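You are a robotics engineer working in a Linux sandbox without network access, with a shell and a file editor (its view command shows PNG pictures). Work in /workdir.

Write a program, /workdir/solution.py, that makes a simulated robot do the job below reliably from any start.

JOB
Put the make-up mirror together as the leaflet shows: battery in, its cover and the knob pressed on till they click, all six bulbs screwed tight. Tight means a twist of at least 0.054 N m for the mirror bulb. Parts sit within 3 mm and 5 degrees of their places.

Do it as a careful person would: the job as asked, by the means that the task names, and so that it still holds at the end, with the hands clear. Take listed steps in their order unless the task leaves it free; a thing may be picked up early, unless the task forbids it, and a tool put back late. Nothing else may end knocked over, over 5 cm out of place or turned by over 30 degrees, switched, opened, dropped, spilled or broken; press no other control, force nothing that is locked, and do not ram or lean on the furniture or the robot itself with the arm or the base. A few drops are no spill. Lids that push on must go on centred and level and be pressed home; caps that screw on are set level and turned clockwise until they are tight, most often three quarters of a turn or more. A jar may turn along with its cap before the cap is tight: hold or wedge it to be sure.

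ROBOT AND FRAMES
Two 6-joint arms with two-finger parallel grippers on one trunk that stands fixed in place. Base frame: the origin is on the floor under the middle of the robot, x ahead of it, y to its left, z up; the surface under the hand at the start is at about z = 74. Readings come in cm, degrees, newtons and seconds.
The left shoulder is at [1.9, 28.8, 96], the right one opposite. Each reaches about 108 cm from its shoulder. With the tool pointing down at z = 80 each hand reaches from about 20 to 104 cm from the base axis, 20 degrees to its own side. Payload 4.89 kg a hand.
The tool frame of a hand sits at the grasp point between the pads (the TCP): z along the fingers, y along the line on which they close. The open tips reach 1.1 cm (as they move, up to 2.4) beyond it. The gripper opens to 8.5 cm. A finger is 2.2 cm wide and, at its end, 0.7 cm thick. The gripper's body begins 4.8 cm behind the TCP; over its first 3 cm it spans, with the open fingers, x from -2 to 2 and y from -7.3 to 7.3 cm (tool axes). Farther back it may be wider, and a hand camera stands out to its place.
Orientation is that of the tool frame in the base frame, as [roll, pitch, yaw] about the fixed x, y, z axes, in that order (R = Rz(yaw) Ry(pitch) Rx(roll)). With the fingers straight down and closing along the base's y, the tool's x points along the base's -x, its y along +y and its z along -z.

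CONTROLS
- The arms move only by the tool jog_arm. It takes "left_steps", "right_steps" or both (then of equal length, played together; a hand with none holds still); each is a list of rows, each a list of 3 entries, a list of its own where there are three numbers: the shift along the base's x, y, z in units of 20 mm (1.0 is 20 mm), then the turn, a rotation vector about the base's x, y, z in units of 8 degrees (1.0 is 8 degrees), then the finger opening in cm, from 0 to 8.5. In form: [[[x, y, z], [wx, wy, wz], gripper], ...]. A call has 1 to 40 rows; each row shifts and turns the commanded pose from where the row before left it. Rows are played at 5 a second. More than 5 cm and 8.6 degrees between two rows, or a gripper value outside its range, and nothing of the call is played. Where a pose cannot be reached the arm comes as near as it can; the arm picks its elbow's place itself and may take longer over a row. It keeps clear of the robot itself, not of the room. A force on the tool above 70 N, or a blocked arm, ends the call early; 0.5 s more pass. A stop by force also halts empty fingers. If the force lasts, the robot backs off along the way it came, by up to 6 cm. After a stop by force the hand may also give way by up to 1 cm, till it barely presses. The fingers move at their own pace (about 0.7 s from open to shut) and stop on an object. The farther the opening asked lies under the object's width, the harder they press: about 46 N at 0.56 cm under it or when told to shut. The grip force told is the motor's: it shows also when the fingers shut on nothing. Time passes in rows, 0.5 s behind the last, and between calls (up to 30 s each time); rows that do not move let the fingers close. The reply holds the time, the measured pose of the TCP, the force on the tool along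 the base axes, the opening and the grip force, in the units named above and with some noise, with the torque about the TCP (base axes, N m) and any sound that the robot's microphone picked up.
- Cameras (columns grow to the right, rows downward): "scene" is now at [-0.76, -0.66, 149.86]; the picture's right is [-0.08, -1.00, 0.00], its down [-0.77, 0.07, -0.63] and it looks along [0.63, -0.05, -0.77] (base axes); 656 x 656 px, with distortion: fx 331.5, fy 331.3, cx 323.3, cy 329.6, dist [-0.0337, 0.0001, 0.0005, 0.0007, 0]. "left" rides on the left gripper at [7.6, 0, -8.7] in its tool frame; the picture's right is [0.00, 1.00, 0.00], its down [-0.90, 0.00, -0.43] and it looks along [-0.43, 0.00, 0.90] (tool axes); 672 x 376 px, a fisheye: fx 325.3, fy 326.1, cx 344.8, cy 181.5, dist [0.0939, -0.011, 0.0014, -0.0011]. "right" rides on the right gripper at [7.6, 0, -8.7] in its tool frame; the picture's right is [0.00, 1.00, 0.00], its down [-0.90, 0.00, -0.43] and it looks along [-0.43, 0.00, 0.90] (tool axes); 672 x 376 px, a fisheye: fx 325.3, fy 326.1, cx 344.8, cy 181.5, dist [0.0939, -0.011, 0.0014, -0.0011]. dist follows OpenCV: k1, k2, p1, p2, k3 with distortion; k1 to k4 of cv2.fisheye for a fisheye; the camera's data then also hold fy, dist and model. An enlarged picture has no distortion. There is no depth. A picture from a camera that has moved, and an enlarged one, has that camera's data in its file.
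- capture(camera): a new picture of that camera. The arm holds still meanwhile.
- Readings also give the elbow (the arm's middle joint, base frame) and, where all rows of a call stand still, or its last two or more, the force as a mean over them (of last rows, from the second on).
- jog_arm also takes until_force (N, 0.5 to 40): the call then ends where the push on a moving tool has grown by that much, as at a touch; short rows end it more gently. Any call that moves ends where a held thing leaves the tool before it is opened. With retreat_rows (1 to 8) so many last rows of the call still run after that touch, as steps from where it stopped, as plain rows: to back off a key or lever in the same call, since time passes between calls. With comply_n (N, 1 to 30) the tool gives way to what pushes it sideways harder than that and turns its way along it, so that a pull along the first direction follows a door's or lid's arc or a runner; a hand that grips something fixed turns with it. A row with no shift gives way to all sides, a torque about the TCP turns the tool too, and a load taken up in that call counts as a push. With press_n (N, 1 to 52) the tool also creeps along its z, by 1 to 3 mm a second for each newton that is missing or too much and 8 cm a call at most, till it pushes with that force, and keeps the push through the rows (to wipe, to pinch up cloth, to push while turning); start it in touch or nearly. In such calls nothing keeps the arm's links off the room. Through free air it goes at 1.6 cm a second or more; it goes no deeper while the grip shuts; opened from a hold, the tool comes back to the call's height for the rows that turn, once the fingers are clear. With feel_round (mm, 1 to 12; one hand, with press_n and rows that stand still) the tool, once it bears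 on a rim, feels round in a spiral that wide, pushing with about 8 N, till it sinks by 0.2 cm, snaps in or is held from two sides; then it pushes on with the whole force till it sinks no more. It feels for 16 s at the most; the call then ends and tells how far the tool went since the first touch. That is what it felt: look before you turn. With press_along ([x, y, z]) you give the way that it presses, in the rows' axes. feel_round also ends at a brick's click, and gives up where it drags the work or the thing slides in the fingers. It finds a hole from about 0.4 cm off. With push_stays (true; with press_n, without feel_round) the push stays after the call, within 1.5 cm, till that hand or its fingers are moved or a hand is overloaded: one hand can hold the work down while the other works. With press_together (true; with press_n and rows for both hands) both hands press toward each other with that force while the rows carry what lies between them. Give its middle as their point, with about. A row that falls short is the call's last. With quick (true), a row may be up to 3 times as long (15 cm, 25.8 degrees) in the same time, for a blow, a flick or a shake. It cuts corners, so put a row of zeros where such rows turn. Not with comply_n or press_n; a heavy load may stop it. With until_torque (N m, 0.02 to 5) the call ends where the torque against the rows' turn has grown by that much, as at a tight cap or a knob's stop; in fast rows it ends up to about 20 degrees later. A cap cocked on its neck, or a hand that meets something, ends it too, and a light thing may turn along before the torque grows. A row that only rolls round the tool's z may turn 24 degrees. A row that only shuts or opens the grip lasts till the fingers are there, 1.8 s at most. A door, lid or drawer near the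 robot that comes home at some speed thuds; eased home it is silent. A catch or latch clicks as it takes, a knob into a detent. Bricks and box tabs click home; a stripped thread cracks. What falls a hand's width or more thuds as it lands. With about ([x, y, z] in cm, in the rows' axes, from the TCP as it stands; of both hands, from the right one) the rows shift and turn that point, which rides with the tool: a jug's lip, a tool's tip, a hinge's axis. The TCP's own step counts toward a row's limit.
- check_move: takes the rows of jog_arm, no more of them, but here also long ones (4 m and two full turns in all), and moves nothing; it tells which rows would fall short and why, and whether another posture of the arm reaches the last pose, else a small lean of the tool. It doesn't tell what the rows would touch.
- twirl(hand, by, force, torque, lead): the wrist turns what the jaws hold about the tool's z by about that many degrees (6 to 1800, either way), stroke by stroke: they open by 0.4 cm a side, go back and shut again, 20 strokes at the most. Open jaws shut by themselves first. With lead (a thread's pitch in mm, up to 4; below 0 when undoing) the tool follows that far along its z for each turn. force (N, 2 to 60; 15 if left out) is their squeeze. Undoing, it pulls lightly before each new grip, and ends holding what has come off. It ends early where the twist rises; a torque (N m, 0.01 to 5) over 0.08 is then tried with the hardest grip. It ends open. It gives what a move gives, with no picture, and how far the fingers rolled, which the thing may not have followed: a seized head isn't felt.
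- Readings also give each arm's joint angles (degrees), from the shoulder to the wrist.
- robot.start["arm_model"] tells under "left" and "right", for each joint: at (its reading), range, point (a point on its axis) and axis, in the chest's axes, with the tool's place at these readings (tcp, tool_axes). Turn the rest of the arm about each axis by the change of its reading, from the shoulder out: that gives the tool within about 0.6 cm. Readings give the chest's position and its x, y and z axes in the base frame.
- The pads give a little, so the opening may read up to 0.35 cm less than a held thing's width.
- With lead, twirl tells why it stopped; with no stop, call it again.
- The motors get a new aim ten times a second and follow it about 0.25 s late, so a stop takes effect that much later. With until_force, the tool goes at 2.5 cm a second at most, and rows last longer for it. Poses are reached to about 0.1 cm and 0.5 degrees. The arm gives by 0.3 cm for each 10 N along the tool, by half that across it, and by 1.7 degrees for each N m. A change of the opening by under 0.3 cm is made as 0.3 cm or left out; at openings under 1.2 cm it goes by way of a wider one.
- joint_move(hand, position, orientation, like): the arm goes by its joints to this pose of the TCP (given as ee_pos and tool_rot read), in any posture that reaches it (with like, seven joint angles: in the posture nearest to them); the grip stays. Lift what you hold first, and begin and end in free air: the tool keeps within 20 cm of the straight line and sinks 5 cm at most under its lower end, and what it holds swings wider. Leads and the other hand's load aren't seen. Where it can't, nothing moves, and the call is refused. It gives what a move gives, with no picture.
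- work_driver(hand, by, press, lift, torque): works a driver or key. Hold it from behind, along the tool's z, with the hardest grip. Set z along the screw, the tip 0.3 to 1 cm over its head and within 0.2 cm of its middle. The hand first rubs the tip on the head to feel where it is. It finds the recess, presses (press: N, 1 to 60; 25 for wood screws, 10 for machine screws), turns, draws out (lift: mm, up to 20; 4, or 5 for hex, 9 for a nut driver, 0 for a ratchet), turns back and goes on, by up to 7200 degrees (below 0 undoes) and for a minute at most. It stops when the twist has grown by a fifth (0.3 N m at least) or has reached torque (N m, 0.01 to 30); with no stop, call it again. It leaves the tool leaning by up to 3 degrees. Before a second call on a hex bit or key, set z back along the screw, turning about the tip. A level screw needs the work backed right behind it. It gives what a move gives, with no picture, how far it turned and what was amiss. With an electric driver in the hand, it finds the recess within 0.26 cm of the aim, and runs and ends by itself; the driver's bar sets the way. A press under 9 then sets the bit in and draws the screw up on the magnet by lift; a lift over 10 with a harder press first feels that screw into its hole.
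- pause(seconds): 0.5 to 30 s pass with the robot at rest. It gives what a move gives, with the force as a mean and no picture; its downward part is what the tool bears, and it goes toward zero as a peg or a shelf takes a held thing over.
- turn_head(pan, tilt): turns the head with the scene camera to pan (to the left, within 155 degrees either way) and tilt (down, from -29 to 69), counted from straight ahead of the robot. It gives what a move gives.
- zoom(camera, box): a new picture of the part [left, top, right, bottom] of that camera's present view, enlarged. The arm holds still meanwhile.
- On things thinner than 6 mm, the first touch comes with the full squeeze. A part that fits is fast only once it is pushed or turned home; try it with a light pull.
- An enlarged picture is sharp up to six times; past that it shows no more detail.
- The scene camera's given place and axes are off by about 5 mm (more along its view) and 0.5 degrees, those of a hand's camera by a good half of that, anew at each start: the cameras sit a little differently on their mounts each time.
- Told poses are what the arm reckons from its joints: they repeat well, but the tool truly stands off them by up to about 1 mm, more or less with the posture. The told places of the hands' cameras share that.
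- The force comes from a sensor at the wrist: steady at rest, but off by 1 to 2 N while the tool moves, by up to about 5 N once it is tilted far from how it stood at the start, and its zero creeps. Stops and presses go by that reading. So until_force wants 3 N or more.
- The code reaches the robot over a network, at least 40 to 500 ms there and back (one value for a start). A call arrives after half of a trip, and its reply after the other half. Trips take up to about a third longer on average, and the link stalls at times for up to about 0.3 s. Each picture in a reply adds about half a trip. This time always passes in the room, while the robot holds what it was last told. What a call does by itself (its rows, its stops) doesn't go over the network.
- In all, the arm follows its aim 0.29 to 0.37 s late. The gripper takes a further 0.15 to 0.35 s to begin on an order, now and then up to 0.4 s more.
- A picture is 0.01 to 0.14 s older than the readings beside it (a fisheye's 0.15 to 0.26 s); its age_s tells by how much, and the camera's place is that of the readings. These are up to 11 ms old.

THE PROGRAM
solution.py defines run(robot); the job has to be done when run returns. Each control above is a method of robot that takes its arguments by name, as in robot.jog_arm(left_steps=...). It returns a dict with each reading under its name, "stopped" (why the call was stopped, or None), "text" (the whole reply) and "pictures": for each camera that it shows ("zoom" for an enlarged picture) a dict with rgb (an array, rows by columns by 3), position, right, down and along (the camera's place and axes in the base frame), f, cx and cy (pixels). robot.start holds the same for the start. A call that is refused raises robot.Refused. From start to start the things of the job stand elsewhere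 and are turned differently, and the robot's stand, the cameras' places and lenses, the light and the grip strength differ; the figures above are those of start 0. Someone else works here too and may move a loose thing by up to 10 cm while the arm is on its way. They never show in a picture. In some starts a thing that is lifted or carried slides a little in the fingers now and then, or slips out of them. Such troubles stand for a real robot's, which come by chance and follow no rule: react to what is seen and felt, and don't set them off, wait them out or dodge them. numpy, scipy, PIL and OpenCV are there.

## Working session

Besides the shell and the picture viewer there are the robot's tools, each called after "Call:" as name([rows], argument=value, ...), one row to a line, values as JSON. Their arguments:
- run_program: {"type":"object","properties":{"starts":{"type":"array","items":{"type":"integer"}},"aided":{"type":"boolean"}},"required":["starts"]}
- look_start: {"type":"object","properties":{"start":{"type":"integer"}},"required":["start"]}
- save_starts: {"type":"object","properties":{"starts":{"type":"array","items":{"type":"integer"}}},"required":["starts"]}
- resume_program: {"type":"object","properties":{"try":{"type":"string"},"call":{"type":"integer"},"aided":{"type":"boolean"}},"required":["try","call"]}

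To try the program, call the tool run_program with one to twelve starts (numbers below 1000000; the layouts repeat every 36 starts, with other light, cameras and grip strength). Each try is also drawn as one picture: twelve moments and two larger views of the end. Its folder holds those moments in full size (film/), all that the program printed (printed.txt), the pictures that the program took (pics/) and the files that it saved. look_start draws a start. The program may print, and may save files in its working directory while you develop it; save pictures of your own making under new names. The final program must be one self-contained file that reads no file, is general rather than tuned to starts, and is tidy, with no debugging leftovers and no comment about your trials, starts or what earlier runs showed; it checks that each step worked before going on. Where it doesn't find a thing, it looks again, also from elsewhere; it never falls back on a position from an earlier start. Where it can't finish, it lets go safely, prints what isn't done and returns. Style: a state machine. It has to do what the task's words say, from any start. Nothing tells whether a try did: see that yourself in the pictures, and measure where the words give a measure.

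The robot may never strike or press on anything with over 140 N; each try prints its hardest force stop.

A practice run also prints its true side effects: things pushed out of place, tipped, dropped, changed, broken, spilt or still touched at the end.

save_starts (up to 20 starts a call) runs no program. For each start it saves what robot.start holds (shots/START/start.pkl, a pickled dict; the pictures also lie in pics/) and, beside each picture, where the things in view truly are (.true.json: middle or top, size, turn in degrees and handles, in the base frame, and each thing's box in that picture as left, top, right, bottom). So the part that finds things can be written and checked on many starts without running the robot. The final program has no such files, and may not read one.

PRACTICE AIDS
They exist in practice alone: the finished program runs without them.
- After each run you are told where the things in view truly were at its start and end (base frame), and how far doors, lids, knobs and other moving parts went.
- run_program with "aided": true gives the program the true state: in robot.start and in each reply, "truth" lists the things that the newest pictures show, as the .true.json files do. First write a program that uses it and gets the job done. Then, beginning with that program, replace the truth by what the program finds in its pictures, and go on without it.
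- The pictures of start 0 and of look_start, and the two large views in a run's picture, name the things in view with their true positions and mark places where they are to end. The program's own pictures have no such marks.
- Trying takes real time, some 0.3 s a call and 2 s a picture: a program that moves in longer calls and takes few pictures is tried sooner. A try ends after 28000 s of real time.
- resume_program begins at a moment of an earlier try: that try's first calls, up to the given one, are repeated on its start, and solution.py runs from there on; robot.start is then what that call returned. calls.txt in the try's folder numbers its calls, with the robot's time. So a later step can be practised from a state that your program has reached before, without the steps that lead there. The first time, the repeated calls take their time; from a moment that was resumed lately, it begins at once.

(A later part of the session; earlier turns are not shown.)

```bash
cd /workdir && sed -n 284,310p dev/src/f_work.py; echo ......; cat dev/src/b_kit.py
```

```text
            self.scene.snags.append(thing.pose[:3, 3])
            raise self.lose(thing, 'lies differently: the fingers met something')
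        arms.settle(hand, tool, 0.08)
        arms.grip(hand, grasp.width - 0.4 if thing.kind == 'bulb' else 0)
        note('gripped', thing.kind, arms.opening(hand), arms.now[hand + '_gripper_force'], arms.force(hand))  # DEV
        self.held, self.width, thing.place = thing, grasp.width, None
        self.hold = inverse(arms.tool(hand)) @ thing.pose
        self.hold[1, 3] = inverse(grasp.tool)[1, 3]
        self.check_hold()
        arms.line(hand, shift(0, 0, LIFT) @ arms.tool(hand), 0.5, 1)
        self.check_hold()
        if thing.kind not in COUNT:
            self.look_at_held(arms.picture(hand))

    def placing(self, goals):
        """The goal that the hand can best bring its thing to as it is held, and the wrist's sign; or None."""
        if not goals:
            return None
        space = Space(self.hand, self.scene.blocks(self.held), self.arms.joints(OTHER[self.hand]),
                      opening_for(self.width))
        stations = put_stations(goals, inverse(self.hold))
        cost, sign, q = postures(space, stations, SLACK)
        sight = moved(stations[:, 1], np.linspace(CAMERA[:3, 3], self.hold[:3, 3], 12)[:-2])
        cost += [goal.dislike for goal in goals] + effort(q, self.arms.joints(self.hand))
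        cost += np.clip(1.8 - block_gaps(sight, space.blocks).min(1), 0, 3)
        return (goals[cost.argmin()], sign[cost.argmin()]) if np.isfinite(cost.min()) else None

......


# ---------------------------------------------------------------- the kit
# Board: origin on its top under the foot, x to the right, y to the back.
# Foot: origin in the middle of its top face.  Frame: origin in the middle of its body, z out of the glass.
# Bulb: origin in the middle of the globe, z away from the thread.  Other parts: origin in their middle.

TABLE_Z, BOARD_Z = 74.0, 74.8
FOOT_SIZE, FOOT_HEIGHT = np.array([20.0, 13.5]), 1.6
BOARD_MIDDLE, BOARD_SIZE = np.array([-1.0, -4.0]), np.array([72.0, 32.0])
RINGS = [(x, y) for y in (6.5, -2.0) for x in (15.5, 23.0, 30.5)]
RING_HEIGHT = 1.4
SOCKETS = [(x, y) for y in (-7.8, 0.0, 7.8) for x in (-7.6, 7.6)]
SOCKET_MOUTH = 2.1
GLOBE = 3.4     # across
BULB_CROWN, BULB_COLLAR, BULB_TIP = 2.05, 2.45, 3.65     # how far each is from the middle of the globe
SIZE = {'battery': (6.2, 3.2, 2.0), 'cover': (7.75, 4.7, 2.5), 'knob': (2.6, 2.6, 1.7)}
RESTING_HEIGHT = {'battery': 1.0, 'cover': 1.25, 'knob': 0.85, 'bulb': 1.7, 'frame': 0.9, 'foot': FOOT_HEIGHT}
FOOT_ON_BOARD = shift(0, 0, FOOT_HEIGHT)
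FRAME_IN_CRADLE = shift(-24.5, -1.0, 3.3)
FRAME_ON_CRADLE = shift(-19.2, -3.5, 4.1)       # nearer to the foot, lying on the cradle's posts
SEAT = {'battery': shift(-4, -3, 1.2), 'cover': shift(-4, -3, 1.25), 'knob': shift(6, -3, 1.15),
        'frame': shift(0, 3.5, 18.5) @ turn(X, 90)}
LEAFLET_FACE = shift(0, -9.3, 0) @ turn(X, 60)
STEM_WIDTH = 4.0
LEANS = (0, 7, 14, 21)  # how far off its axis a standing bulb may be taken
LOOK_BACK = 5.5         # how far behind a grasp the hand stops to look

BLOCKS = {
    'board': [block((*BOARD_MIDDLE, -5), (*BOARD_SIZE, 10)), block((0, 0, -10.8), (400, 400, 20)),
              block((0, 70, 60), (400, 44, 200)), block((-90, 40, 60), (50, 140, 200)),
              block((-24.5, -1, 1.6), (23, 22, 3.2))]
    + [block((-24.5 + x, -13.1, 1.6), (1.6, 1.2, 3.2)) for x in (-5.3, 5.3)]
    + [block((x, y, 0), (2.5, 2.5, 2 * RING_HEIGHT + 0.3), 0.9) for x, y in RINGS],
    'foot': [block((0, 0, -0.8), (*FOOT_SIZE, FOOT_HEIGHT), 0.6), block((0, 3.5, 1.8), (5.3, 3.0, 3.6)),
             block((-4, -3, 0.4), (7, 3.9, 0.8)), block((6, -3, 0.5), (0.6, 0.6, 1.0))],
    'frame': [block((0, 0, 0), (20, 23, 1.8), 0.3), block((0, -15, 0), (STEM_WIDTH, 7, 1.8))]
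    + [block((x, y, 1.3), (2.4, 2.4, 1.6), 0.8) for x, y in SOCKETS],
    'leaflet': placed(LEAFLET_FACE, [block((0, 14.85, -1.4), (42.8, 30.2, 3.2)), block((0, 10, -4), (42.8, 20, 8))])
    + [block((0, 6, 10), (42.8, 8, 20)), block((0, 7, 13.2), (42.8, 3.4, 26.5))],
    'battery': [block((0, 0, 0), SIZE['battery'], 0.2)],
    'cover': [block((0, 0, 0), SIZE['cover'], 0.2)],
    'knob': [block((0, 0, 0), SIZE['knob'], 0.7)],
    'bulb': [block((0, 0, 0), (3.4, 3.4, 4.2), 1.7), block((0, 0, -2.0), (1.9, 1.9, 1.9), 0.95),
             block((0, 0, -3.0), (1.3, 1.3, 1.3), 0.65)],
}
# Ways of turning a part that leave it the same.
SAME = {'battery': [turn(Z, a) for a in (0, 180)], 'cover': [turn(Z, a) for a in (0, 180)],
        'knob': [turn(Z, a) for a in range(0, 360, 20)], 'bulb': [turn(Z, a) for a in range(0, 360, 15)],
        'frame': [np.eye(4)], 'foot': [np.eye(4)]}
UPRIGHT, UPSIDE_DOWN, ON_A_SIDE = [np.eye(4)], [turn(X, 180)], [turn(axis, a) for axis in (X, Y) for a in (90, -90)]


@dataclass(eq=False)
class Thing:
    kind: str
    pose: np.ndarray
    place: object = None    # None while loose, else 'seat', ('ring', index) or ('socket', index)
    fast: bool = False      # clicked home or screwed tight
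    lost: bool = False      # no longer where its pose says


def lying(kind, way):
    """Pose over the ground of battery, cover or knob when turned that way."""
    return shift(0, 0, np.abs(way[2, :3]) @ SIZE[kind] / 2) @ way


def tumbled(kind, pose):
    """Whether battery, cover or knob lies on its side or upside down."""
    return kind in SIZE and pose[2, 2] < 0.5


@dataclass
class Grasp:
    tool: np.ndarray        # the tool's pose in the part's frame
    width: float
    dislike: float
    look: np.ndarray = None     # the tool's pose for a last look at the part

    def __post_init__(self):
        if self.look is None:
            self.look = self.tool @ shift(0, 0, -LOOK_BACK)


def pinch(point, down, across, tilt, width, beyond, dislike):
    """Pads closing along `across` on `point`, the tips `beyond` it, the fingers tilted off `down`."""
    tool = pose_of(point, down, np.cross(across, down)) @ turn(Y, tilt)
    return Grasp(tool @ shift(0, 0, beyond - tip_reach(width)), width, dislike)


def flat_grasps(kind, tips_above_bottom, sides):
    """Grasps from above that leave the part's lower rim free."""
    grasps = []
    for (across, width, dislike), tilt, higher in product(sides, (0, -12, 12, -25, 25), (0, 0.35)):
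        lowest = tips_above_bottom + higher - SIZE[kind][2] / 2
        point = (0, 0, lowest + 1.1 * abs(np.sin(np.radians(tilt))))
        grasps.append(pinch(point, -Z, across, tilt, width, 0, dislike + abs(tilt) / 30 + 2 * higher))
    return grasps


def tumbled_grasps(kind, pose, slants=(45, -45, 55, -35)):
    """Grasps from above; from the slanting ones the hand can give a part a quarter turn about the line of its pads."""
    grasps = []
    for across, slant, higher, nearer in product((X, -X, Y, -Y), slants, (0, 0.5), (0, 0.5)):
        if abs(across @ pose[2, :3]) < 0.5:
            width, up = abs(across @ SIZE[kind]), unit(pose[2, :3] - across * (across @ pose[2, :3]))
            point = higher * up + nearer * np.sign(slant) * np.cross(across, up)
            grasps.append(pinch(point, -up, across, slant, width, 0.6, 3 * (higher + nearer) + width / 4))
    return grasps


def lying_bulb_grasps(bulb):
    """Grasps of the globe from above; those slanting toward the thread can stand the bulb up."""
    side = unit(np.cross(bulb[2, :3], Z))
    grasps = []
    for slant, lean, beyond in product((40, 32, 48, 56, 64, 90, 115), (0, -15, 15, -30, 30), (1.0, 0.65)):
        across = turn(Z, lean)[:3, :3] @ side
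        dislike = abs(slant - 42) / 40 + abs(lean) / 30 + (1 - beyond)
        grasps.append(pinch((0, 0, 0), -Z, across, -slant, GLOBE, beyond, dislike))
        if slant > 50:
            grasps.append(pinch((0, 0, 0), -Z, -across, slant, GLOBE, beyond, dislike + 2))
    return grasps


def awkward_bulb_grasps(bulb):
    """Grasps that only serve to get a lying bulb out of a tight spot: askew on the globe, or end to end."""
    up = bulb[2, :3]
    side, grasps = unit(np.cross(up, Z)), []
    for way, tilt, lean, beyond in product((1, -1), (0, -20, 20, -40, 40), (0, -12, 12, -24, 24), (0.8, 0.45)):
        dislike = 4 + abs(tilt) / 40 + abs(lean) / 30 + 3 * (1 - beyond)
        for skew in (0, -20, 20, -38, 38):
            across = turn(up, skew)[:3, :3] @ (turn(Z, lean)[:3, :3] @ side)
            down = unit(-up + across * (up @ across))
            grasps.append(pinch((0, 0, 0), down, way * across, tilt, GLOBE, beyond, dislike + abs(skew) / 20))
        if lean == 0:
            grasps.append(pinch((0, 0, (BULB_CROWN - BULB_TIP) / 2), unit(-up * (1, 1, 0)), way * Z, tilt,
                                BULB_CROWN + BULB_TIP, beyond + 0.2, dislike + 2))
    return grasps


def stem_grasps(tilts, depths):
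    """Grasps of the frame; it is held best with the stem in the middle of the pads."""
    grasps = []
    for tilt, beyond in product(tilts, depths):
        point = (0, -13.05 - abs(tilt) / 60, 0)
        grasp = pinch(point, -Z, X, -tilt, STEM_WIDTH, beyond, abs(tilt - 15) / 20 + 2 * (2.05 - beyond))
        grasp.look = pinch(point, -Z, X, max(8, -tilt), STEM_WIDTH, beyond, 0).look
        grasps.append(grasp)
    return grasps


def makeshift_grasps(thing):
    """Grasps that only serve to bring a thing to where it can be taken properly."""
    if thing.kind == 'frame':
        return stem_grasps((10, 0, -10, -20, -30), (2.05, 1.3, 0.35))
    if tumbled(thing.kind, thing.pose):
        return tumbled_grasps(thing.kind, thing.pose, (0, 20, -20))
    if thing.kind == 'cover':
        return flat_grasps('cover', 1.5, [(way * axis, SIZE['cover'] @ axis, 0) for way in (1, -1) for axis in (X, Y)])
    return awkward_bulb_grasps(thing.pose) if thing.kind == 'bulb' and thing.place is None else []


def grasps_for(kind, pose):
    if tumbled(kind, pose):
        return tumbled_grasps(kind, pose)
    if kind == 'battery':
        return flat_grasps(kind, 1.05, [(Y, 3.2, 0), (-Y, 3.2, 0), (X, 6.2, 1), (-X, 6.2, 1)])
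    if kind == 'cover':
        return flat_grasps(kind, 1.05, [(Y, 4.7, 0), (-Y, 4.7, 0)])
    if kind == 'knob':
        return flat_grasps(kind, 0.45, [(T[:3, 0], 2.6, 0) for T in SAME[kind]])
    if kind == 'frame':
        return stem_grasps((15, 20, 25, 10, 5), (2.05,)) + stem_grasps((5, 2.5, 0), (0.35,))
    if kind == 'foot':
        return [pinch((0, 3.5, 2.6), -Z, way * across, tilt, width, 1.9, abs(tilt) / 30 + dislike)
                for (across, width, dislike), way, tilt in product([(Y, 3.0, 0), (X, 5.3, 1)], (1, -1), (0, -15, 15))]
    if pose[2, 2] > 0.9:
        return [pinch((0, 0, 0), -Z, T[:3, 1], -lean, GLOBE, 2.0, lean / 5) for lean in LEANS for T in SAME[kind]]
    return lying_bulb_grasps(pose)


AXIAL_GRASP = pinch((0, 0, 0), -Z, Y, 0, GLOBE, 2.0, 0).tool
```

```bash
cd /workdir && cat dev/src/a_geom.py
```

```text
"""Puts the make-up mirror together: battery, cover, knob, frame and six bulbs.

Lengths are in cm, angles in degrees, poses are 4 x 4 matrices in the base frame.
"""
from copy import deepcopy
from dataclasses import dataclass, replace
from itertools import product

import cv2
import numpy as np
from scipy.sparse.csgraph import dijkstra
from scipy.spatial import ConvexHull
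from scipy.spatial.transform import Rotation

HANDS = ('left', 'right')
OTHER = {'left': 'right', 'right': 'left'}
X, Y, Z = np.eye(3)


# ---------------------------------------------------------------- poses

def unit(v):
    v = np.asarray(v, float)
    return v / np.maximum(np.linalg.norm(v, axis=-1, keepdims=True), 1e-12)


def motion(delta):
    """Pose from a shift and a rotation vector; takes one or many."""
    delta = np.asarray(delta, float)
    T = np.zeros(delta.shape[:-1] + (4, 4))
    T[..., :3, :3] = Rotation.from_rotvec(delta[..., 3:], degrees=True).as_matrix()
    T[..., :3, 3] = delta[..., :3]
    T[..., 3, 3] = 1
    return T


def shift(x, y, z):
    return motion([x, y, z, 0, 0, 0])


def turn(axis, angle):
    return motion(np.r_[0, 0, 0, np.multiply(axis, angle)])


def pose_of(point, z_axis, x_hint):
    z = unit(z_axis)
    x = unit(x_hint - z * np.dot(x_hint, z))
    T = shift(*point)
    T[:3, :3] = np.c_[x, np.cross(z, x), z]
    return T


def inverse(T):
    return np.linalg.inv(T)


def moved(T, points):
    """Points given in the frame T, in the frame that T is given in."""
    return np.asarray(points, float) @ np.swapaxes(T[..., :3, :3], -1, -2) + (
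        T[:3, 3] if T.ndim == 2 else T[..., None, :3, 3])


def step_between(A, B):
    """Shift and rotation vector, along the base axes, that lead from A to B."""
    spin = Rotation.from_matrix(B[..., :3, :3] @ np.swapaxes(A[..., :3, :3], -1, -2))
    return np.concatenate([B[..., :3, 3] - A[..., :3, 3], spin.as_rotvec(degrees=True)], -1)


def stepped(T, step):
    out = motion(step) @ shift(*-T[:3, 3]) @ T
    out[..., :3, 3] += T[:3, 3]
    return out


def distance(A, B):
    return float(np.linalg.norm(A[:3, 3] - B[:3, 3]))


def angle_between(u, v):
    return float(np.degrees(np.arccos(np.clip(unit(u) @ unit(v), -1, 1))))


# ---------------------------------------------------------------- the arms

SIDE = {'left': -1.0, 'right': 1.0}
SHOULDER = {'left': np.array([6.0, 42.0, 96.0]), 'right': np.array([6.0, -42.0, 96.0])}
UPPER_ARM, FOREARM, WRIST_OFFSET, WRIST_LINK, TOOL_LENGTH = 42.5, 39.2, 13.4, 10.0, 24.2
# The joints' ranges, less a margin at their ends and at the stretched elbow.
WORK_RANGE = np.array([[-130, 130], [-85, 106], [9, 157.5], [-60, 267], [-153, 153], [-168, 168]], float)
PLANNED_BEND = 14.0     # the least that plans leave of the elbow's bend, since things may lie a little farther off
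PARKS = [np.array([a, -24.0, 82.0, 64.0, 90.0, a]) for a in (-20.0, 10.0, -55.0, 35.0)]


def arm_axes(hand, swing):
    """Directions along and across the plane in which the arm folds."""
    zero = np.zeros_like(swing)
    return (np.stack([np.cos(swing), SIDE[hand] * np.sin(swing), zero], -1),
            np.stack([-np.sin(swing), SIDE[hand] * np.cos(swing), zero], -1))


def in_plane(ahead, pitch):
    return np.sin(pitch)[:, None] * ahead + np.cos(pitch)[:, None] * Z


def forward(hand, q):
    """Tool poses for rows of joint angles, and the two ends of each of the arm's links."""
    swing, lift, bend, nod, wag, roll = np.radians(np.atleast_2d(q)).T
    ahead, across = arm_axes(hand, swing)
    pitch = lift + bend - nod + np.pi / 2
    shoulder = np.broadcast_to(SHOULDER[hand], ahead.shape)
    elbow = shoulder + UPPER_ARM * in_plane(ahead, lift)
    wrist = elbow + FOREARM * in_plane(ahead, lift + bend)
    link = in_plane(ahead, pitch)
    knee = wrist + WRIST_OFFSET * across
    centre = knee + WRIST_LINK * link
    z = np.cos(wag)[:, None] * across + np.sin(wag)[:, None] * in_plane(ahead, pitch + np.pi / 2)
    x = -np.cos(roll)[:, None] * link - SIDE[hand] * np.sin(roll)[:, None] * np.cross(z, link)
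    T = np.zeros((len(z), 4, 4))
    T[:, :3] = np.stack([x, np.cross(z, x), z, centre + TOOL_LENGTH * z], -1)
    T[:, 3, 3] = 1
    links = [(shoulder - 12 * Z, shoulder + 2 * Z),
             (shoulder + 3.8 * across, shoulder + 15.8 * across),
             (shoulder + 13.8 * across, elbow + 13.8 * across),
             (elbow + 2.7 * across, elbow + 14.7 * across),
             (elbow + 0.7 * across, wrist + 0.7 * across),
             (wrist - 1.3 * across, wrist + 12.7 * across),
             (knee - link, centre + link),
             (centre - 2.7 * z, centre + 9 * z)]
    return T, links


def backward(hand, T, wrist_sign):
    """Joint angles for many tool poses with the wrist bent one way; NaN where out of reach."""
    T = np.reshape(T, (-1, 4, 4))
    z = T[:, :3, 2]
    centre = T[:, :3, 3] - TOOL_LENGTH * z - SHOULDER[hand]
    with np.errstate(invalid='ignore'):
        swing = (np.arctan2(SIDE[hand] * centre[:, 1], centre[:, 0])
                 - np.arcsin(WRIST_OFFSET / np.hypot(centre[:, 0], centre[:, 1])))
        ahead, across = arm_axes(hand, swing)
        wag = wrist_sign * np.arccos(np.clip((z * across).sum(1), -1, 1))
        pitch = np.arctan2(wrist_sign * (z * ahead).sum(1), wrist_sign * z[:, 2]) - np.pi / 2
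        out = (centre * ahead).sum(1) - WRIST_LINK * np.sin(pitch)
        up = centre[:, 2] - WRIST_LINK * np.cos(pitch)
        bend = np.arccos((out ** 2 + up ** 2 - UPPER_ARM ** 2 - FOREARM ** 2) / (2 * UPPER_ARM * FOREARM))
    lift = np.arctan2(out, up) - np.arctan2(FOREARM * np.sin(bend), UPPER_ARM + FOREARM * np.cos(bend))
    link = in_plane(ahead, pitch)
    x = T[:, :3, 0]
    roll = np.arctan2(-SIDE[hand] * (x * np.cross(z, link)).sum(1), -(x * link).sum(1))
    q = np.degrees(np.stack([swing, lift, bend, lift + bend + np.pi / 2 - pitch, wag, roll], -1))
    q[:, 3] = (q[:, 3] + 76) % 360 - 76
    return q


def workable(q):
    with np.errstate(invalid='ignore'):
        return ((q >= WORK_RANGE[:, 0]) & (q <= WORK_RANGE[:, 1])).all(-1)


def tip_reach(opening):
    """How far the fingertips stand out beyond the TCP."""
    return np.sqrt(5.75 ** 2 - (opening / 2 - 0.55) ** 2) - 3.3


LINK_RADII = (6.0, 6.0, 5.0, 5.5, 3.8, 4.0, 4.0, 4.0)
LINK_BALLS = (3, 3, 9, 3, 10, 4, 4, 4)
LINK_OF_BALL = np.repeat(np.arange(8), LINK_BALLS)
BALL_RADII = np.repeat(LINK_RADII, LINK_BALLS)
BALL_MARGINS = np.where(LINK_OF_BALL == 4, 2.6, 1.6)    # what the links keep clear around them
BALL_MARGINS[sum(LINK_BALLS[:5]) - 1] = 4.9             # the forearm's housing stands well out beyond the wrist


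def link_balls(links):
    return np.concatenate([a[:, None] + np.linspace(0, 1, n)[:, None] * (b - a)[:, None]
                           for (a, b), n in zip(links, LINK_BALLS)], 1)


def gripper_balls(opening):
    """Balls (x, y, z, radius) in the tool frame that wrap fingers, body and camera."""
    tip, pad = tip_reach(opening), opening / 2
    finger = [(x, pad + 0.56, tip - back, 0.52) for x in (-0.75, 0, 0.75) for back in (0.36, 1.2)]
    finger += [(x, pad + 0.8, tip - 2.3, 0.85) for x in (-0.5, 0.5)]
    finger += [(x, pad + 1.1, tip - 3.9, 1.25) for x in (-0.7, 0.7)]
    finger += [(0, pad + 2.3, tip - 4.3, 1.15), (0, pad / 2 + 4.15, tip / 2 - 5.65, 1.3),
               (0, 5.9, -7.0, 1.4), (0, 2.2, -7.0, 2.5), (-4.3, 1.0, -9.2, 1.8), (8.0, 0.9, -9.5, 2.5)]
    body = [(0, 0, -10.0, 4.35), (0, 0, -13.0, 4.35), (-4.3, 0, -11.0, 1.8),
            (7.6, 0, -11.0, 2.5), (5.2, 0, -12.0, 1.6)]
    finger = np.array(finger)
    return np.vstack([finger, finger * [1, -1, 1, 1], body])


# ---------------------------------------------------------------- keeping clear

def block(centre, size, radius=0.0):
    """A box with rounded edges: its pose, the half sizes of its core and the rounding."""
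    return shift(*centre), np.maximum(np.divide(size, 2.0) - radius, 0), radius


def placed(T, blocks):
    return [(T @ pose, half, radius) for pose, half, radius in blocks]


def balls_of(blocks):
    """Balls that stand for blocks while they are carried."""
    balls = []
    for pose, half, radius in blocks:
        grid = [np.linspace(-h, h, int(np.ceil(h / 1.6)) + 1) for h in half]
        balls += [(*point, radius + 0.1) for point in moved(pose, list(product(*grid)))]
    return np.array(balls)


def block_gaps(points, blocks):
    """Distance from each point to the nearest of the blocks."""
    flat = points.reshape(-1, 3).astype(np.float32)
    gaps = np.full(len(flat), np.inf, np.float32)
    for pose, half, radius in blocks:
        over = np.abs((flat - pose[:3, 3].astype(np.float32)) @ pose[:3, :3].astype(np.float32))
        over -= half.astype(np.float32)
        inside = np.minimum(np.maximum(np.maximum(over[:, 0], over[:, 1]), over[:, 2]), 0)
        np.maximum(over, 0, out=over)
        np.minimum(gaps, np.sqrt(np.einsum('ij,ij->i', over, over)) + inside - np.float32(radius), out=gaps)
    return gaps.reshape(points.shape[:-1])


def ball_gap(a, a_radii, b, b_radii):
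    """Smallest gap between two sets of balls, for each row of the first."""
    squares = (a * a).sum(-1)[..., :, None] + (b * b).sum(-1)[..., None, :] - 2 * a @ np.swapaxes(b, -1, -2)
    return (np.sqrt(np.maximum(squares, 0)) - a_radii[:, None] - b_radii).min((-1, -2))


ROBOT_BLOCKS = [block((1.5, 0, 70), (29, 112, 19.6)), block((-9.5, 0, 115), (11, 11, 80), 5.5),
                block((-5, 0, 152), (22, 22, 16), 6)] + [block((6, y, 80), (24, 24, 8)) for y in (-42, 42)]


class Space:
    """The room that one arm has, with the other arm standing still."""

    def __init__(self, hand, blocks, other_q, opening, load=()):
        self.hand, self.blocks = hand, ROBOT_BLOCKS + blocks
        self.tool = gripper_balls(opening)
        if load:
            balls = balls_of(load)
            balls[:, 3] += 0.06 * np.linalg.norm(balls[:, :3], axis=1)      # it may tilt between the pads
            self.tool = np.vstack([self.tool, balls])
        T, links = forward(OTHER[hand], other_q)
        gripper = gripper_balls(8.5)
        self.other = np.vstack([link_balls(links)[0], moved(T[0], gripper[:, :3])])
        self.other_radii = np.r_[BALL_RADII, gripper[:, 3]]

    def gaps(self, q):
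        """Spare room at each row of joint angles; below zero the arm comes too close."""
        T, links = forward(self.hand, q)
        arm = link_balls(links)
        balls = np.concatenate([arm, moved(T, self.tool[:, :3])], 1)
        radii = np.r_[BALL_RADII, self.tool[:, 3]]
        link = np.r_[LINK_OF_BALL, np.full(len(self.tool), 8)]

        def own(near, far):
            return ball_gap(balls[:, near], radii[near], balls[:, far], radii[far])

        free = link >= 2
        room = block_gaps(balls[:, free], self.blocks) - np.r_[BALL_RADII + BALL_MARGINS, self.tool[:, 3]][free]
        # The arm's own links are known exactly, so a little spare room between them counts as much.
        folded = np.minimum(own(link >= 5, link <= 2) - 3.3, own(link == 8, (link == 3) | (link == 4)) - 2.6)
        return np.min([room.min(1), np.maximum(folded, 3 * folded),
                       ball_gap(balls, radii, self.other, self.other_radii) - 3.5], 0)

    def rate(self, stations, wrist_sign, slack=0.0):
        """For sequences of tool poses (n, k, 4, 4): the least spare room, and the joint angles."""
        n, k = stations.shape[:2]
        q = backward(self.hand, stations, wrist_sign).reshape(n, k, 6)
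        with np.errstate(invalid='ignore'):
            good = (workable(q) & (np.abs(q[..., 4]) > 7) & ((q[..., 2] > PLANNED_BEND) | (slack > 0))).all(1)
            good &= (np.abs(np.diff(q, axis=1)) < 60).all((1, 2))
        room = np.full(n, -np.inf)
        for i in range(k):
            if good.any():
                gaps = self.gaps(q[good, i]) + slack
                room[good] = gaps if i == 0 else np.minimum(room[good], gaps)
                good &= room >= 0
        return room, q

    def route(self, start, goal):
        """Joint angles to pass through, in straight lines, from start to goal; None if there is no way."""
        ends = np.array([start, goal])
        end_room = np.minimum(self.gaps(ends) - 0.15, 1.0)
        if end_room[1] < -0.6:
            return None
        if self.line_is_free(start, goal, end_room):
            return ends
        rng = np.random.default_rng(0)
        for spread in (12, 28, 50):
            nodes = np.vstack([ends, self.waypoints(ends, spread, rng)])
            room = np.r_[end_room, np.ones(len(nodes) - 2)]
            tcp = forward(self.hand, nodes)[0][:, :3, 3]
            cost = (np.linalg.norm((nodes[:, None] - nodes) * [1, 1, 1, 0.5, 0.5, 0.3], axis=-1)
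                    + np.linalg.norm(tcp[:, None] - tcp, axis=-1) + 4)
            known = set()
            for _ in range(400):
                length, before = dijkstra(cost, indices=1, return_predecessors=True)
                if not np.isfinite(length[0]):
                    break
                chain = [0]
                while chain[-1] != 1:
                    chain.append(before[chain[-1]])
                for i, j in zip(chain, chain[1:]):
                    if (i, j) not in known and not self.line_is_free(nodes[i], nodes[j], room[[i, j]]):
                        cost[i, j] = cost[j, i] = np.inf
                        break
                    known.add((i, j))
                else:
                    return nodes[chain]
        return None

    def way_out(self, q, narrower):
        """The nearest joint angles above, behind or beside these that are free in a narrower space too, or None."""
        T = forward(self.hand, q)[0][0]
        homeward = unit((SHOULDER[self.hand] - T[:3, 3]) * (1, 1, 0))
        ways = sorted(product((0, 2, 4, 7, 11), (0, 3, 6), (0, 0.7), (0, 3.5, -3.5)),
                      key=lambda way: way[0] * (1 + way[2]) + way[1] + 3 * abs(way[3]))
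        tools = np.array([shift(*(up * (Z + home * homeward))) @ T @ shift(aside, 0, -back)
                          for up, back, home, aside in ways])
        nodes = np.vstack([q, backward(self.hand, tools[1:], np.sign(q[4]))])
        nodes = nodes[workable(nodes)]
        nodes = nodes[np.abs(nodes - q).max(1) < 45]
        room = np.array([min(self.gaps(q)[0] - 0.15, 0.3), 0.3])
        gaps = narrower.gaps(nodes) if len(nodes) else np.zeros(0)
        clear = [*nodes[gaps > 1.15], *nodes[(gaps > 0.3) & (gaps <= 1.15)]]
        return next((node for node in clear if self.line_is_free(q, node, room, 0.35)), None)

    def waypoints(self, ends, spread, rng):
        """Free postures above and behind the two ends, and around the line between them."""
        found = [PARKS[0]]
        for q, T in zip(ends, forward(self.hand, ends)[0]):
            near = [shift(0, 0, up) @ T @ shift(0, 0, -back) for up in (0, 4, 10, 22) for back in (0, 5, 12)]
            found += list(backward(self.hand, np.array(near[1:]), np.sign(q[4])))
        share = rng.uniform(0, 1, (120, 1)) + rng.normal(0, spread / 100, (120, 6))
        around = ends[0] + np.clip(share, 0, 1) * (ends[1] - ends[0])
        around += rng.normal(0, spread, (120, 6)) * [0.6, 0.5, 0.6, 1, 1, 1] - [0, spread / 3, 0, 0, 0, 0]
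        nodes = np.vstack([found, around])
        nodes = nodes[workable(nodes)]
        nodes = nodes[np.abs(nodes[:, 4]) > 16]
        return nodes[self.gaps(nodes) > 1.2][:70]

    def line_is_free(self, a, b, end_room, most=1.0):
        travel = np.abs(b - a) @ [1.5, 1.4, 1.0, 0.5, 0.4, 0.25]
        share = np.linspace(0, 1, int(travel / 2.0) + 3)
        # The room asked for grows from what the ends have to `most`.
        wanted = np.minimum(np.minimum(end_room[0] + 0.08 * travel * share,
                                       end_room[1] + 0.08 * travel * (1 - share)), most)
        q = a + share[:, None] * (b - a)
        return all((self.gaps(q[part]) >= wanted[part]).all() for part in (slice(2, None, 5), slice(None)))
```

```bash
cd /workdir && ls runs/030_start22 runs/030_start28; tail -22 runs/030_start22/calls.txt | cut -c1-260; grep -n "left the tool" runs/030_start28/calls.txt | cut -c1-260
```

```text
runs/030_start22:
calls.txt
film
film.png
pics
printed.txt
solution.py

runs/030_start28:
calls.txt
film
film.png
pics
printed.txt
solution.py
279 654.5 s jog_arm
280 656.8 s jog_arm
281 675.6 s jog_arm
282 676.9 s jog_arm
283 679.3 s jog_arm
284 682.0 s jog_arm
285 682.1 s zoom
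286 689.9 s jog_arm
287 692.1 s jog_arm
288 692.3 s capture
289 697.7 s jog_arm
290 702.0 s jog_arm
291 703.6 s jog_arm
292 703.8 s capture
293 705.9 s jog_arm
294 708.7 s jog_arm
295 710.7 s jog_arm
296 713.0 s jog_arm
297 713.1 s capture
298 715.7 s jog_arm
299 753.4 s jog_arm
300 755.2 s jog_arm
```

```bash
cd /workdir && ls runs/030_start22/pics | tail -16; ls runs/030_start28/pics | grep png | sed -n 55,110p | tr '\n' ' '; cat dev/note.py dev/resume.py dev/show2.py dev/build.sh; cat dev/lib.py
```

```text
306_zoom.json
306_zoom.png
312_zoom.json
312_zoom.png
320_zoom.json
320_zoom.png
323_zoom.json
323_zoom.png
333_zoom.json
333_zoom.png
336_left.json
336_left.png
340_left.json
340_left.png
346_left.json
346_left.png
119_zoom.png 136_zoom.png 144_zoom.png 153_zoom.png 158_zoom.png 165_zoom.png 167_zoom.png 174_zoom.png 179_zoom.png 187_zoom.png 193_zoom.png 198_zoom.png 205_zoom.png 213_zoom.png 217_zoom.png 224_zoom.png 236_zoom.png 243_zoom.png 251_zoom.png 256_zoom.png 265_zoom.png 277_zoom.png 284_zoom.png 292_zoom.png 295_right.png 301_left.png 306_left.png 308_left.png 319_left.png 324_left.png 330_left.png 335_left.png 337_left.png 343_right.png 348_right.png 350_right.png 360_left.png 365_left.png 367_left.png 374_left.png 379_zoom.png 383_left.png 384_zoom.png 388_zoom.png 391_left.png 392_zoom.png 393_zoom.png 395_left.png 396_zoom.png 397_zoom.png 400_left.png 401_zoom.png 402_zoom.png 404_left.png 405_zoom.png 406_zoom.png import pickle, time
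def yaw_of(T): return float(np.degrees(np.arctan2(T[1, 0], T[0, 0])))
Arms.force=lambda self,hand: np.array(self.now[hand + '_ft_force'], float)
class _Note:
    def __init__(s): s.log=[]; s.truth=[]; s.worker=None; s.n=0
    def start(s,robot): s.truth=list(robot.start.get('truth') or []); s.f=open('notes.txt','w')
    def fmt(s,v):
        if isinstance(v,np.ndarray):
            if v.shape==(4,4): return '%s@%.0f'%(s.fmt(v[:3,3]),yaw_of(v))
            return '['+' '.join('%.2f'%x for x in v.ravel())+']'
        if isinstance(v,(float,np.floating)): return '%.2f'%v
        return str(v)
    def __call__(s,*a,view=None,items=()):
        if not hasattr(s,'f'): return
        now=s.worker.arms.now if s.worker else {}
        txt=' '.join(s.fmt(v) for v in a)
        names={'battery':'mirror battery','cover':'battery cover','knob':'dimmer knob','bulb':'mirror bulb','frame':'mirror frame','foot':'mirror foot','leaflet':'mirror leaflet'}
        off={'bulb':(0,0,-.87),'frame':(0,-3.5,.6),'foot':(0,0,1.0),'leaflet':(0,0,13.3)}
        for k,T in items:
            c=[t for t in (getattr(s,'last',None) or []) if t['name']==names.get(k)]
            if c:
                p=moved(T,off.get(k,(0,0,0))); t=min(c,key=lambda t:np.linalg.norm(p-t['centre']))
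                txt+=' |%s err %s tilt %d/%d'%(k[:3],s.fmt(p-t['centre']),t['tilt'],angle_between(T[:3,2],Z))
        if view is not None:
            s.log.append(dict(view.picture,hand=view.hand,tool=view.tool,opening=s.worker.arms.opening(view.hand),mount=s.worker.arms.mount_error[view.hand],items=list(items),tag=txt,things=[(t.kind,t.pose,t.place) for t in s.worker.scene.things]))
            s.log[-1]['rgb']=cv2.imencode('.jpg',view.picture['rgb'],[1,97])[1]
            txt+=' #%d'%(len(s.log)-1)
        s.f.write('%d c%d %s\n'%(now.get('clock',0),s.n,txt)); s.f.flush()
    def lines(s,reply,robot):
        for l in reply['text'].splitlines():
            if not l.startswith(('clock','left_','right_','chest','head','heard','left joints','right joints','fingers rolled')) and 'since the first' not in l and '.png' not in l and 'push' not in l[:60] and 'twist' not in l: s('TEXT',l[:200])
        if 'left_joint angles' in reply: s.q={h:np.delete(np.array(reply[h+'_joint angles']),2) for h in HANDS}
    def save(s):
        w=s.worker; th=w.scene.things
        s.states=getattr(s,'states',{})
        s.states[s.n]=pickle.dumps(dict(things=[dict(t.__dict__) for t in th],mount=w.arms.mount_error,jaws=w.arms.jaws,q=getattr(s,'q',None),hand=w.hand,held=th.index(w.held) if w.held in th else None,hold=w.hold,width=w.width,lens={h:dict(l,rgb=np.zeros((376,672,0))) for h,l in w.arms.lens.items() if h in HANDS}))
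    def restore(s,w):
        if RESUME is None: return False
        import base64
        s.n=RESUME[0]; d=pickle.loads(base64.b64decode(RESUME[1])); w.scene.things=[Thing(**{k:v for k,v in t.items() if k!='failures'}) for t in d['things']]; w.calibrated=list(HANDS); w.arms.mount_error=d['mount']; w.arms.jaws=d['jaws']; w.hand=d['hand']
        w.held=None if d['held'] is None else w.scene.things[d['held']]; w.hold=d['hold']; w.width=d['width']; w.arms.lens=d['lens']; return True
    def end(s):
        pickle.dump(getattr(s,'states',{}),open('states.pkl','wb'))
        pickle.dump(s.log,open('log.pkl','wb')); s('end cpu %.0f'%time.process_time())
note=_Note()
RESUME=None
import sys,pickle,base64,glob
r,n=sys.argv[1],int(sys.argv[2])
S=pickle.load(open(glob.glob('/workdir/runs/%s*/states.pkl'%r)[0],'rb'))
s=''.join(open(f).read() for f in sorted(glob.glob('/workdir/dev/src/*.py')))+open('/workdir/dev/note.py').read()
s+='RESUME=(%d,%r)\n'%(n,base64.b64encode(S[n]))
if len(sys.argv)>3: s+=open(sys.argv[3]).read()
open('/workdir/solution.py','w').write(s); compile(s,'s','exec')
exec(open('/workdir/dev/lib.py').read())
S=int(sys.argv[1]); cols=int(sys.argv[2]); ims=[]; cache={}
os.system("rm -f /workdir/v1.png")
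for a in sys.argv[3:]:
    r,idx=a.split(':'); L=cache.setdefault(r,None) or loadlog(r); cache[r]=L
    for i in idx.split(','):
        raw=i.endswith('r'); i=int(i.rstrip('r')); p=L[i]; v=mkv(p); k=S/max(p['rgb'].shape[:2])
        im=cv2.resize(p['rgb'][:,:,::-1],None,fx=k,fy=k,interpolation=cv2.INTER_AREA if k<1 else cv2.INTER_CUBIC); im=(255*(im/255.)**.75).astype(np.uint8)
        for kind,T in ([] if raw else p['items'][:1]):
            for u in Outline(v,SHAPE[kind],T,(),200).pixels: cv2.circle(im,tuple(int(round(x)) for x in (u+.5)*k-.5),1 if S>450 else 0,(0,0,255),-1)
        cv2.putText(im,'%s %d %s'%(r[-2:],i,p['tag'][:30]),(4,16),0,.5,(0,255,255),1)
        ims.append(cv2.copyMakeBorder(im,0,max(S-im.shape[0],0),0,max(S-im.shape[1],0),0)[:S,:S])
tile(ims,cols)
#!/bin/bash
cd /workdir
if [ "$1" = final ]; then cat dev/src/*.py | grep -v '# DEV$' > solution.py; else cat dev/src/*.py dev/note.py > solution.py; fi
python -m py_compile solution.py && wc -l solution.py
import sys,time,pickle,glob,os; sys.path.insert(0,'/workdir/dev')
for f in sorted(glob.glob('/workdir/dev/src/*.py'))+['/workdir/dev/truthscene.py','/workdir/dev/note.py']: exec(compile(open(f).read(),f,'exec'))
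from sh import tile,small
np.set_printoptions(precision=2,suppress=True,linewidth=200)
RUNS=sorted(glob.glob('/workdir/runs/009_*')+glob.glob('/workdir/runs/010_*'),key=lambda r:int(r.split('start')[1]))
def load(r):
    D=pickle.load(open(r+'/data.pkl','rb')); return D['log'],scene_from_truth(D['truth'])
def mk(p,err=np.eye(4)): return View(p,p['hand'],p['tool'],p['opening'],err)
def draw(view,items,k=2,blockers=(),crop=None,label=''):
    a=cv2.resize(view.picture['rgb'][:,:,::-1],None,fx=k,fy=k,interpolation=cv2.INTER_CUBIC); allp=[]
    a=(255*(a/255.)**.8).astype(np.uint8)
    for shape,pose in items:
        o=Outline(view,shape,pose,blockers,500); allp.append(o.pixels)
        for u in o.pixels: cv2.circle(a,tuple(int(round(v)) for v in (u+.5)*k-.5),1 if k>2 else 0,(0,0,255),-1)
    if crop:
        P=np.vstack(allp)*k
        if len(P):
            c=(P.min(0)+P.max(0))/2; x,y=np.clip(c-crop/2,0,np.maximum(np.array(a.shape[1::-1])-crop,0)).astype(int); a=a[y:y+crop,x:x+crop].copy()
        else: a=a[:crop,:crop].copy()
    cv2.putText(a,label,(4,16),0,.5,(0,255,255),1)
    return a

def loadlog(r):
    L=pickle.load(open(glob.glob('/workdir/runs/%s*/log.pkl'%r)[0] if '/' not in r else r,'rb'))
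    for p in L: p['rgb']=cv2.imdecode(p['rgb'],1)
    return L
def mkv(p): return View(p,p['hand'],p['tool'],p['opening'],p['mount'])
def scene_of(p):
    sc=Scene(); sc.things=[Thing(*t) for t in p['things']]; return sc
def state(r,n=None):
    S=pickle.load(open(glob.glob('/workdir/runs/%s/states.pkl'%r)[0],'rb')); d=pickle.loads(S[max(S) if n is None else n])
    sc=Scene(); sc.things=[Thing(**t) for t in d['things']]; return sc,d
def parts(sp,q):
    T,links=forward(sp.hand,q); arm=link_balls(links); balls=np.concatenate([arm,moved(T,sp.tool[:,:3])],1)
    radii=np.r_[BALL_RADII,sp.tool[:,3]]; link=np.r_[LINK_OF_BALL,np.full(len(sp.tool),8)]
    own=lambda a,b: ball_gap(balls[:,a],radii[a],balls[:,b],radii[b])
    free=link>=2; room=block_gaps(balls[:,free],sp.blocks)-np.r_[BALL_RADII+BALL_MARGINS,sp.tool[:,3]][free]
    rob=block_gaps(balls[:,free],ROBOT_BLOCKS)-np.r_[BALL_RADII+BALL_MARGINS,sp.tool[:,3]][free]
    return dict(room=room.min(1),link=link[free][room.argmin(1)],robot=rob.min(1),own52=own(link>=5,link<=2)-3.3,own834=own(link==8,(link==3)|(link==4))-2,other=ball_gap(balls,radii,sp.other,sp.other_radii)-3.5)
```

```bash
cd /workdir && cat dev/src/da_find.py
```

```text
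# ---------------------------------------------------------------- finding things

COUNT = {'cover': 1, 'battery': 1, 'bulb': 6, 'knob': 1}
GOOD_FIT = 0.45
TOP_EDGES = {'foot': [rectangle((0, 0, 0), FOOT_SIZE, 2.25)],
             'frame': [rectangle((0, 0, 0.9), (20, 23), 1.2), rectangle((0, 0, 0.9), (11.2, 20.4))]}
KIT_OUTLINE = [Marking(rectangle((*BOARD_MIDDLE, 0), BOARD_SIZE - 1.0))] + [
    Marking(moved(pose, edge)) for kind, pose in (('foot', FOOT_ON_BOARD), ('frame', FRAME_IN_CRADLE))
    for edge in TOP_EDGES[kind]]
HEADINGS = [turn(Z, yaw) for yaw in range(0, 180, 12)]
USUAL_WAYS = {'bulb': [shift(0, 0, RESTING_HEIGHT['bulb']) @ turn(Z, yaw) @ turn(X, tilt)
                       for yaw in range(0, 360, 15) for tilt in (70, 90)],
              'knob': [lying('knob', np.eye(4))],
              **{kind: [lying(kind, T) for T in HEADINGS] for kind in ('battery', 'cover')}}
ODD_WAYS = {kind: [lying(kind, T @ turn(*way)) for T in HEADINGS for way in ways] for kind, ways in (
    ('knob', [(X, 90), (X, 180)]), ('battery', [(X, 90), (X, 25), (X, -25)]),
    ('cover', [(X, angle) for angle in (25, -25, 90, 160, -160)] + [(Y, angle) for angle in (20, -20, 90)]))}


def find_level(views, shape, poses, tries=5, spacing=6.5):
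    """The best fit of a flat shape near any of many poses, and its quality."""
    ends = np.vstack([piece.ends for piece in shape])
    cuts = (np.linalg.norm(ends[:, 1] - ends[:, 0], axis=1) / spacing).astype(int)
    points = np.array([a + (b - a) * (k + 0.5) / n for (a, b), n in zip(ends, cuts) for k in range(n)])
    tangents = np.repeat(unit(ends[:, 1] - ends[:, 0]), cuts, 0)
    scores = []
    for part in np.array_split(poses, len(poses) // 2000 + 1):
        total, seen = 0, 0
        for view in views:
            pixels = view.project(moved(part, points))
            normals = unit(view.project(moved(part, points + 0.1 * tangents)) - pixels)[..., ::-1] * (1, -1)
            total = total + along_edges(view, pixels, normals, 6).sum(1)
            seen = seen + view.holds(pixels).sum(1)
        scores.append(total / (seen + 0.4 * len(points)))
    scores, fits = np.concatenate(scores), []
    for _ in range(tries):
        guess = poses[scores.argmax()]
        fits.append(fit(views, shape, guess, (2, 2, 0, 0, 0, 3)))
        scores[np.abs(step_between(guess, poses)).max(1) < 8] = -1
    return best_of(fits)


def find_board(views):
    spots = motion([(x, y, BOARD_Z, 0, 0, 0) for x in np.arange(30, 105, 2.5) for y in np.arange(-70, 80, 2.5)])
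    return find_level(views, KIT_OUTLINE, np.concatenate([spots @ turn(Z, yaw) for yaw in range(-180, 1, 5)]))


def find_leaflet(views, board):
    card = [Marking(moved(LEAFLET_FACE, rectangle((0, 14.85, 0), (42.3, 29.7))))]
    spots = motion([(x, y, TABLE_Z - BOARD_Z, 0, 0, yaw)
                    for x in range(-24, 20, 2) for y in np.arange(21, 32, 1.5) for yaw in range(-9, 10, 3)])
    return find_level(views, card, board @ spots, 3)


def find_moved(view, scene, thing):
    """The foot or the lying frame, anywhere near where it was, and the quality of the fit."""
    heights = [BOARD_Z + RESTING_HEIGHT[thing.kind]] + [BOARD_Z + FRAME_IN_CRADLE[2, 3]] * (thing.kind == 'frame')
    outline, guesses = [Marking(edge) for edge in TOP_EDGES[thing.kind]], []
    for height in heights:
        spots = motion([(thing.pose[0, 3] + x, thing.pose[1, 3] + y, height, 0, 0, 0)
                        for x, y in product(np.arange(-15, 15.1, 1.0), repeat=2)])
        level, _ = find_level([view], outline, np.concatenate([spots @ turn(Z, a) for a in range(0, 180, 5)]), 4, 2.2)
        guesses += [level, level @ turn(Z, 180)]
    return fit_large(view, thing.kind, guesses, scene.blockers(thing))


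def fit_large(view, kind, guesses, blockers):
    """Fits the foot or the lying frame; height and tilt stay as guessed unless the picture speaks against that."""
    kept, free = (best_of(fit([view], SHAPE[kind], guess, doubt, blockers) for guess in guesses)
                  for doubt in ((0.5, 0.5, 0, 0, 0, 1.5), (0.6, 0.6, 0.6, 3, 3, 2)))
    return free if free[1] > kept[1] + 0.04 else kept


def likeness(view, kind, points):
    """How much the picture looks like a part of this kind at each point: by its tint, or by being round."""
    centres = view.project(points)[:, None]
    colours = np.log(cv2.GaussianBlur(view.rgb, (0, 0), 1.0) + 6)
    if kind in ('battery', 'cover'):
        red, green, blue = sample(colours, centres)[:, 0].T
        pink = red - 1.55 * green + 0.55 * blue
        pink -= np.median(pink)
        if kind == 'battery':
            return np.clip(pink / -0.35, 0, 1)
        return np.clip(pink / 0.15, 0, 1) * (green > np.median(green) - 0.4) * (pink < 0.5)
    sight = unit(points - view.eye)
    across = unit(np.cross(sight, X))
    spokes = circle((0, 0, 0), 1, 20)[:, :2] @ np.stack([across, np.cross(sight, across)], 1)
    radius = 1.8 if kind == 'bulb' else 1.4
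    rim = view.project(points[:, None] + radius * spokes)
    inside = np.concatenate([centres, view.project(points[:, None] + 0.5 * radius * spokes[:, ::3])], 1)
    patchy = np.ptp(sample(colours, inside)[..., 1], axis=1)
    return along_edges(view, rim, unit(rim - centres), 2.0).mean(1) * np.clip(1.4 - 0.8 * patchy, 0.4, 1)


def likely_spots(view, scene, kind, fallen):
    """Points where the view may show a part of this kind that is not known yet, the likeliest first."""
    board = scene.one('board')
    xs, ys = np.arange(-55, 60, 0.4), np.arange(-24.5, 42, 0.4)
    spots = np.stack([*np.meshgrid(xs, ys), np.zeros((len(ys), len(xs)))], -1).reshape(-1, 3)
    points = moved(board.pose, spots)
    ground = scene.ground_under(points)
    points[:, 2] = ground + RESTING_HEIGHT[kind]
    clear = (view.eye[2] - points[:, 2] > 0.66 * np.linalg.norm(view.eye - points, axis=1)) & (
        block_gaps(points, scene.blocks(*scene.supports(kind))) > 0.4) & ((ground <= BOARD_Z) | fallen)
    sunk = (ground > BOARD_Z) * (kind in SEAT) * RESTING_HEIGHT[kind]       # in its seat only its top shows
    clear[clear] = view.sees((points + sunk[:, None] * Z)[clear], scene.blockers(board))
    if kind == 'knob':
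        clear &= np.linalg.norm(spots[:, None, :2] - RINGS, axis=2).min(1) > 1.8
    score = np.zeros(len(spots))
    if clear.any():
        score[clear] = np.concatenate([likeness(view, kind, part) for part in np.array_split(points[clear], 2)])
    score = cv2.GaussianBlur(score.reshape(len(ys), -1), (0, 0), 3 if kind in ('battery', 'cover') else 0.5).ravel()
    while score.max() > 0.33:
        best = points[score.argmax()]
        score[np.linalg.norm(points - best, axis=1) < 2.6] = 0
        if block_gaps(best, scene.blocks(*scene.supports(kind))) > 0.4:
            yield best


def likely_poses(view, kind, point, ways):
    """The three poses near the point that suit the picture best, for these ways of lying over the ground."""
    nudges = motion([(x, y, 0, 0, 0, 0) for x, y in product(np.linspace(-0.9, 0.9, 9), repeat=2)])
    ranked = []
    for way in ways:
        guess = on_sight_line(view, point, point[2] - RESTING_HEIGHT[kind] + way[2, 3], way)
        line = Outline(view, SHAPE[kind], guess, (), 80)
        score = line.agreement(nudges @ guess, 0.15) / (len(line.points) + 10)
        ranked.append((score.max(), nudges[score.argmax()] @ guess))
    return [guess for _, guess in sorted(ranked, key=lambda found: -found[0])[:3]]


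def on_sight_line(view, point, height, way):
    """The pose, turned that way, that shows where the point does but lies at another height."""
    pose, sight = way.copy(), point - view.eye
    pose[:3, 3] = view.eye + sight * (height - view.eye[2]) / sight[2]
    return pose


def recognise(view, scene, kind, point, fallen):
    """The part of this kind that the view shows near the point, or None; one that has `fallen` may lie any way."""
    blockers = scene.blockers()
    for index in range(len(RINGS)) if kind == 'bulb' else ():
        standing = scene.ring_pose(index)
        if np.linalg.norm(np.cross(standing[:3, 3] - point, unit(point - view.eye))) < 1.0:
            pose, quality = fit([view], SHAPE[kind], standing, (0.15, 0.15, 0.05, 1, 1, 0), blockers)
            if quality > 0.55 and distance(pose, standing) < 0.45:
                return Thing(kind, standing, ('ring', index))
    pose, quality = fit_loose(view, scene, kind, likely_poses(view, kind, point, USUAL_WAYS[kind]), blockers)
    if fallen and kind in SIZE and quality < 0.75 and view.sees(circle(point, 0.6 * SIZE[kind][0])).all():
        odd, odd_quality = fit_loose(view, scene, kind, likely_poses(view, kind, point, ODD_WAYS[kind]), blockers)
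        if odd_quality > max(quality, GOOD_FIT) + 0.05:
            pose, quality = odd, odd_quality
    note('recognise', kind, round(quality, 2), pose, view=view, items=[(kind, pose)])  # DEV
    needed = GOOD_FIT + 0.15 * (scene.ground_under(pose[:3, 3]) > BOARD_Z)      # the foot has edges of its own
    good = quality > needed and scene.has_room(kind, pose, -0.9, *scene.supports(kind))
    return Thing(kind, pose) if good else None


def fit_loose(view, scene, kind, guesses, blockers):
    """The best fit of a loose part from any of the guesses, and its quality."""
    if kind != 'bulb':
        return best_of(fit_flat(view, scene, kind, guess, blockers) for guess in guesses)

    def fit_bulb(guess):
        pose, quality = fit([view], SHAPE[kind], guess, (0.3, 0.3, 0.3, 8, 8, 8), blockers)
        neck_seen = view.sees(moved(pose, [(0, 0, -2.3), (0, 0, -3.5)]), [*blockers, (pose, SHAPE[kind][:1])])
        return pose, quality - 0.1 * (abs(pose[2, 2]) > 0.6) - 0.08 * (not neck_seen.any())

    pose, quality = best_of(fit_bulb(guess) for guess in guesses)
    # The globe alone makes a fair fit, whichever way the thread points.
    headings = range(0, 360, 24) if 0.3 < quality < 0.64 else ()
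    return best_of([(pose, quality)] + [fit_bulb(shift(*pose[:3, 3]) @ turn(Z, a) @ turn(X, 83)) for a in headings])


def fit_flat(view, scene, kind, guess, blockers):
    """Fits battery, cover or knob; one that seems to lie with a face on the ground is taken to do so exactly."""
    tilt, spin = (10, 0) if kind == 'knob' and abs(guess[2, 2]) > 0.5 else (5, 5)
    pose, quality = fit([view], SHAPE[kind], guess, (0.3, 0.3, 0.3, tilt, tilt, spin), blockers)

    def levelled(T):
        up = max(np.vstack([T[:3, :3].T, -T[:3, :3].T]), key=lambda axis: axis[2])
        way = turn(unit(np.cross(up, Z)), angle_between(up, Z)) @ shift(*-T[:3, 3]) @ T
        level = on_sight_line(view, T[:3, 3], scene.ground_under(T[:3, 3]) + lying(kind, way)[2, 3], way)
        return fit([view], SHAPE[kind], level, (0.15, 0.15, 0, 0, 0, spin / 2), blockers)

    level, level_quality = best_of(levelled(T) for T in (guess, pose))
    if level_quality > quality - 0.04:
        pose, quality = level, level_quality
    elif pose[2, 3] < level[2, 3] - 0.25:       # it cannot lie below the ground
        pose = on_sight_line(view, pose[:3, 3], level[2, 3] - 0.1, pose)
    return right_way_up(view, kind, pose, blockers), quality


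def right_way_up(view, kind, pose, blockers):
    """The pose, turned over if the picture shows the part's hollow side where it should not, or the reverse."""
    if kind not in HOLLOW or abs(pose[2, 2]) < 0.5:
        return pose
    upturned = pose if pose[2, 2] < 0 else pose @ turn(X, 180)
    line = Outline(view, [HOLLOW[kind]], upturned, blockers, 100)
    hollow = line.agreement(upturned[None], 0.04)[0] / (len(line.points) + 5)
    return upturned if hollow > (0.35 if pose[2, 2] > 0 else 0.2) else upturned @ turn(X, 180)
```

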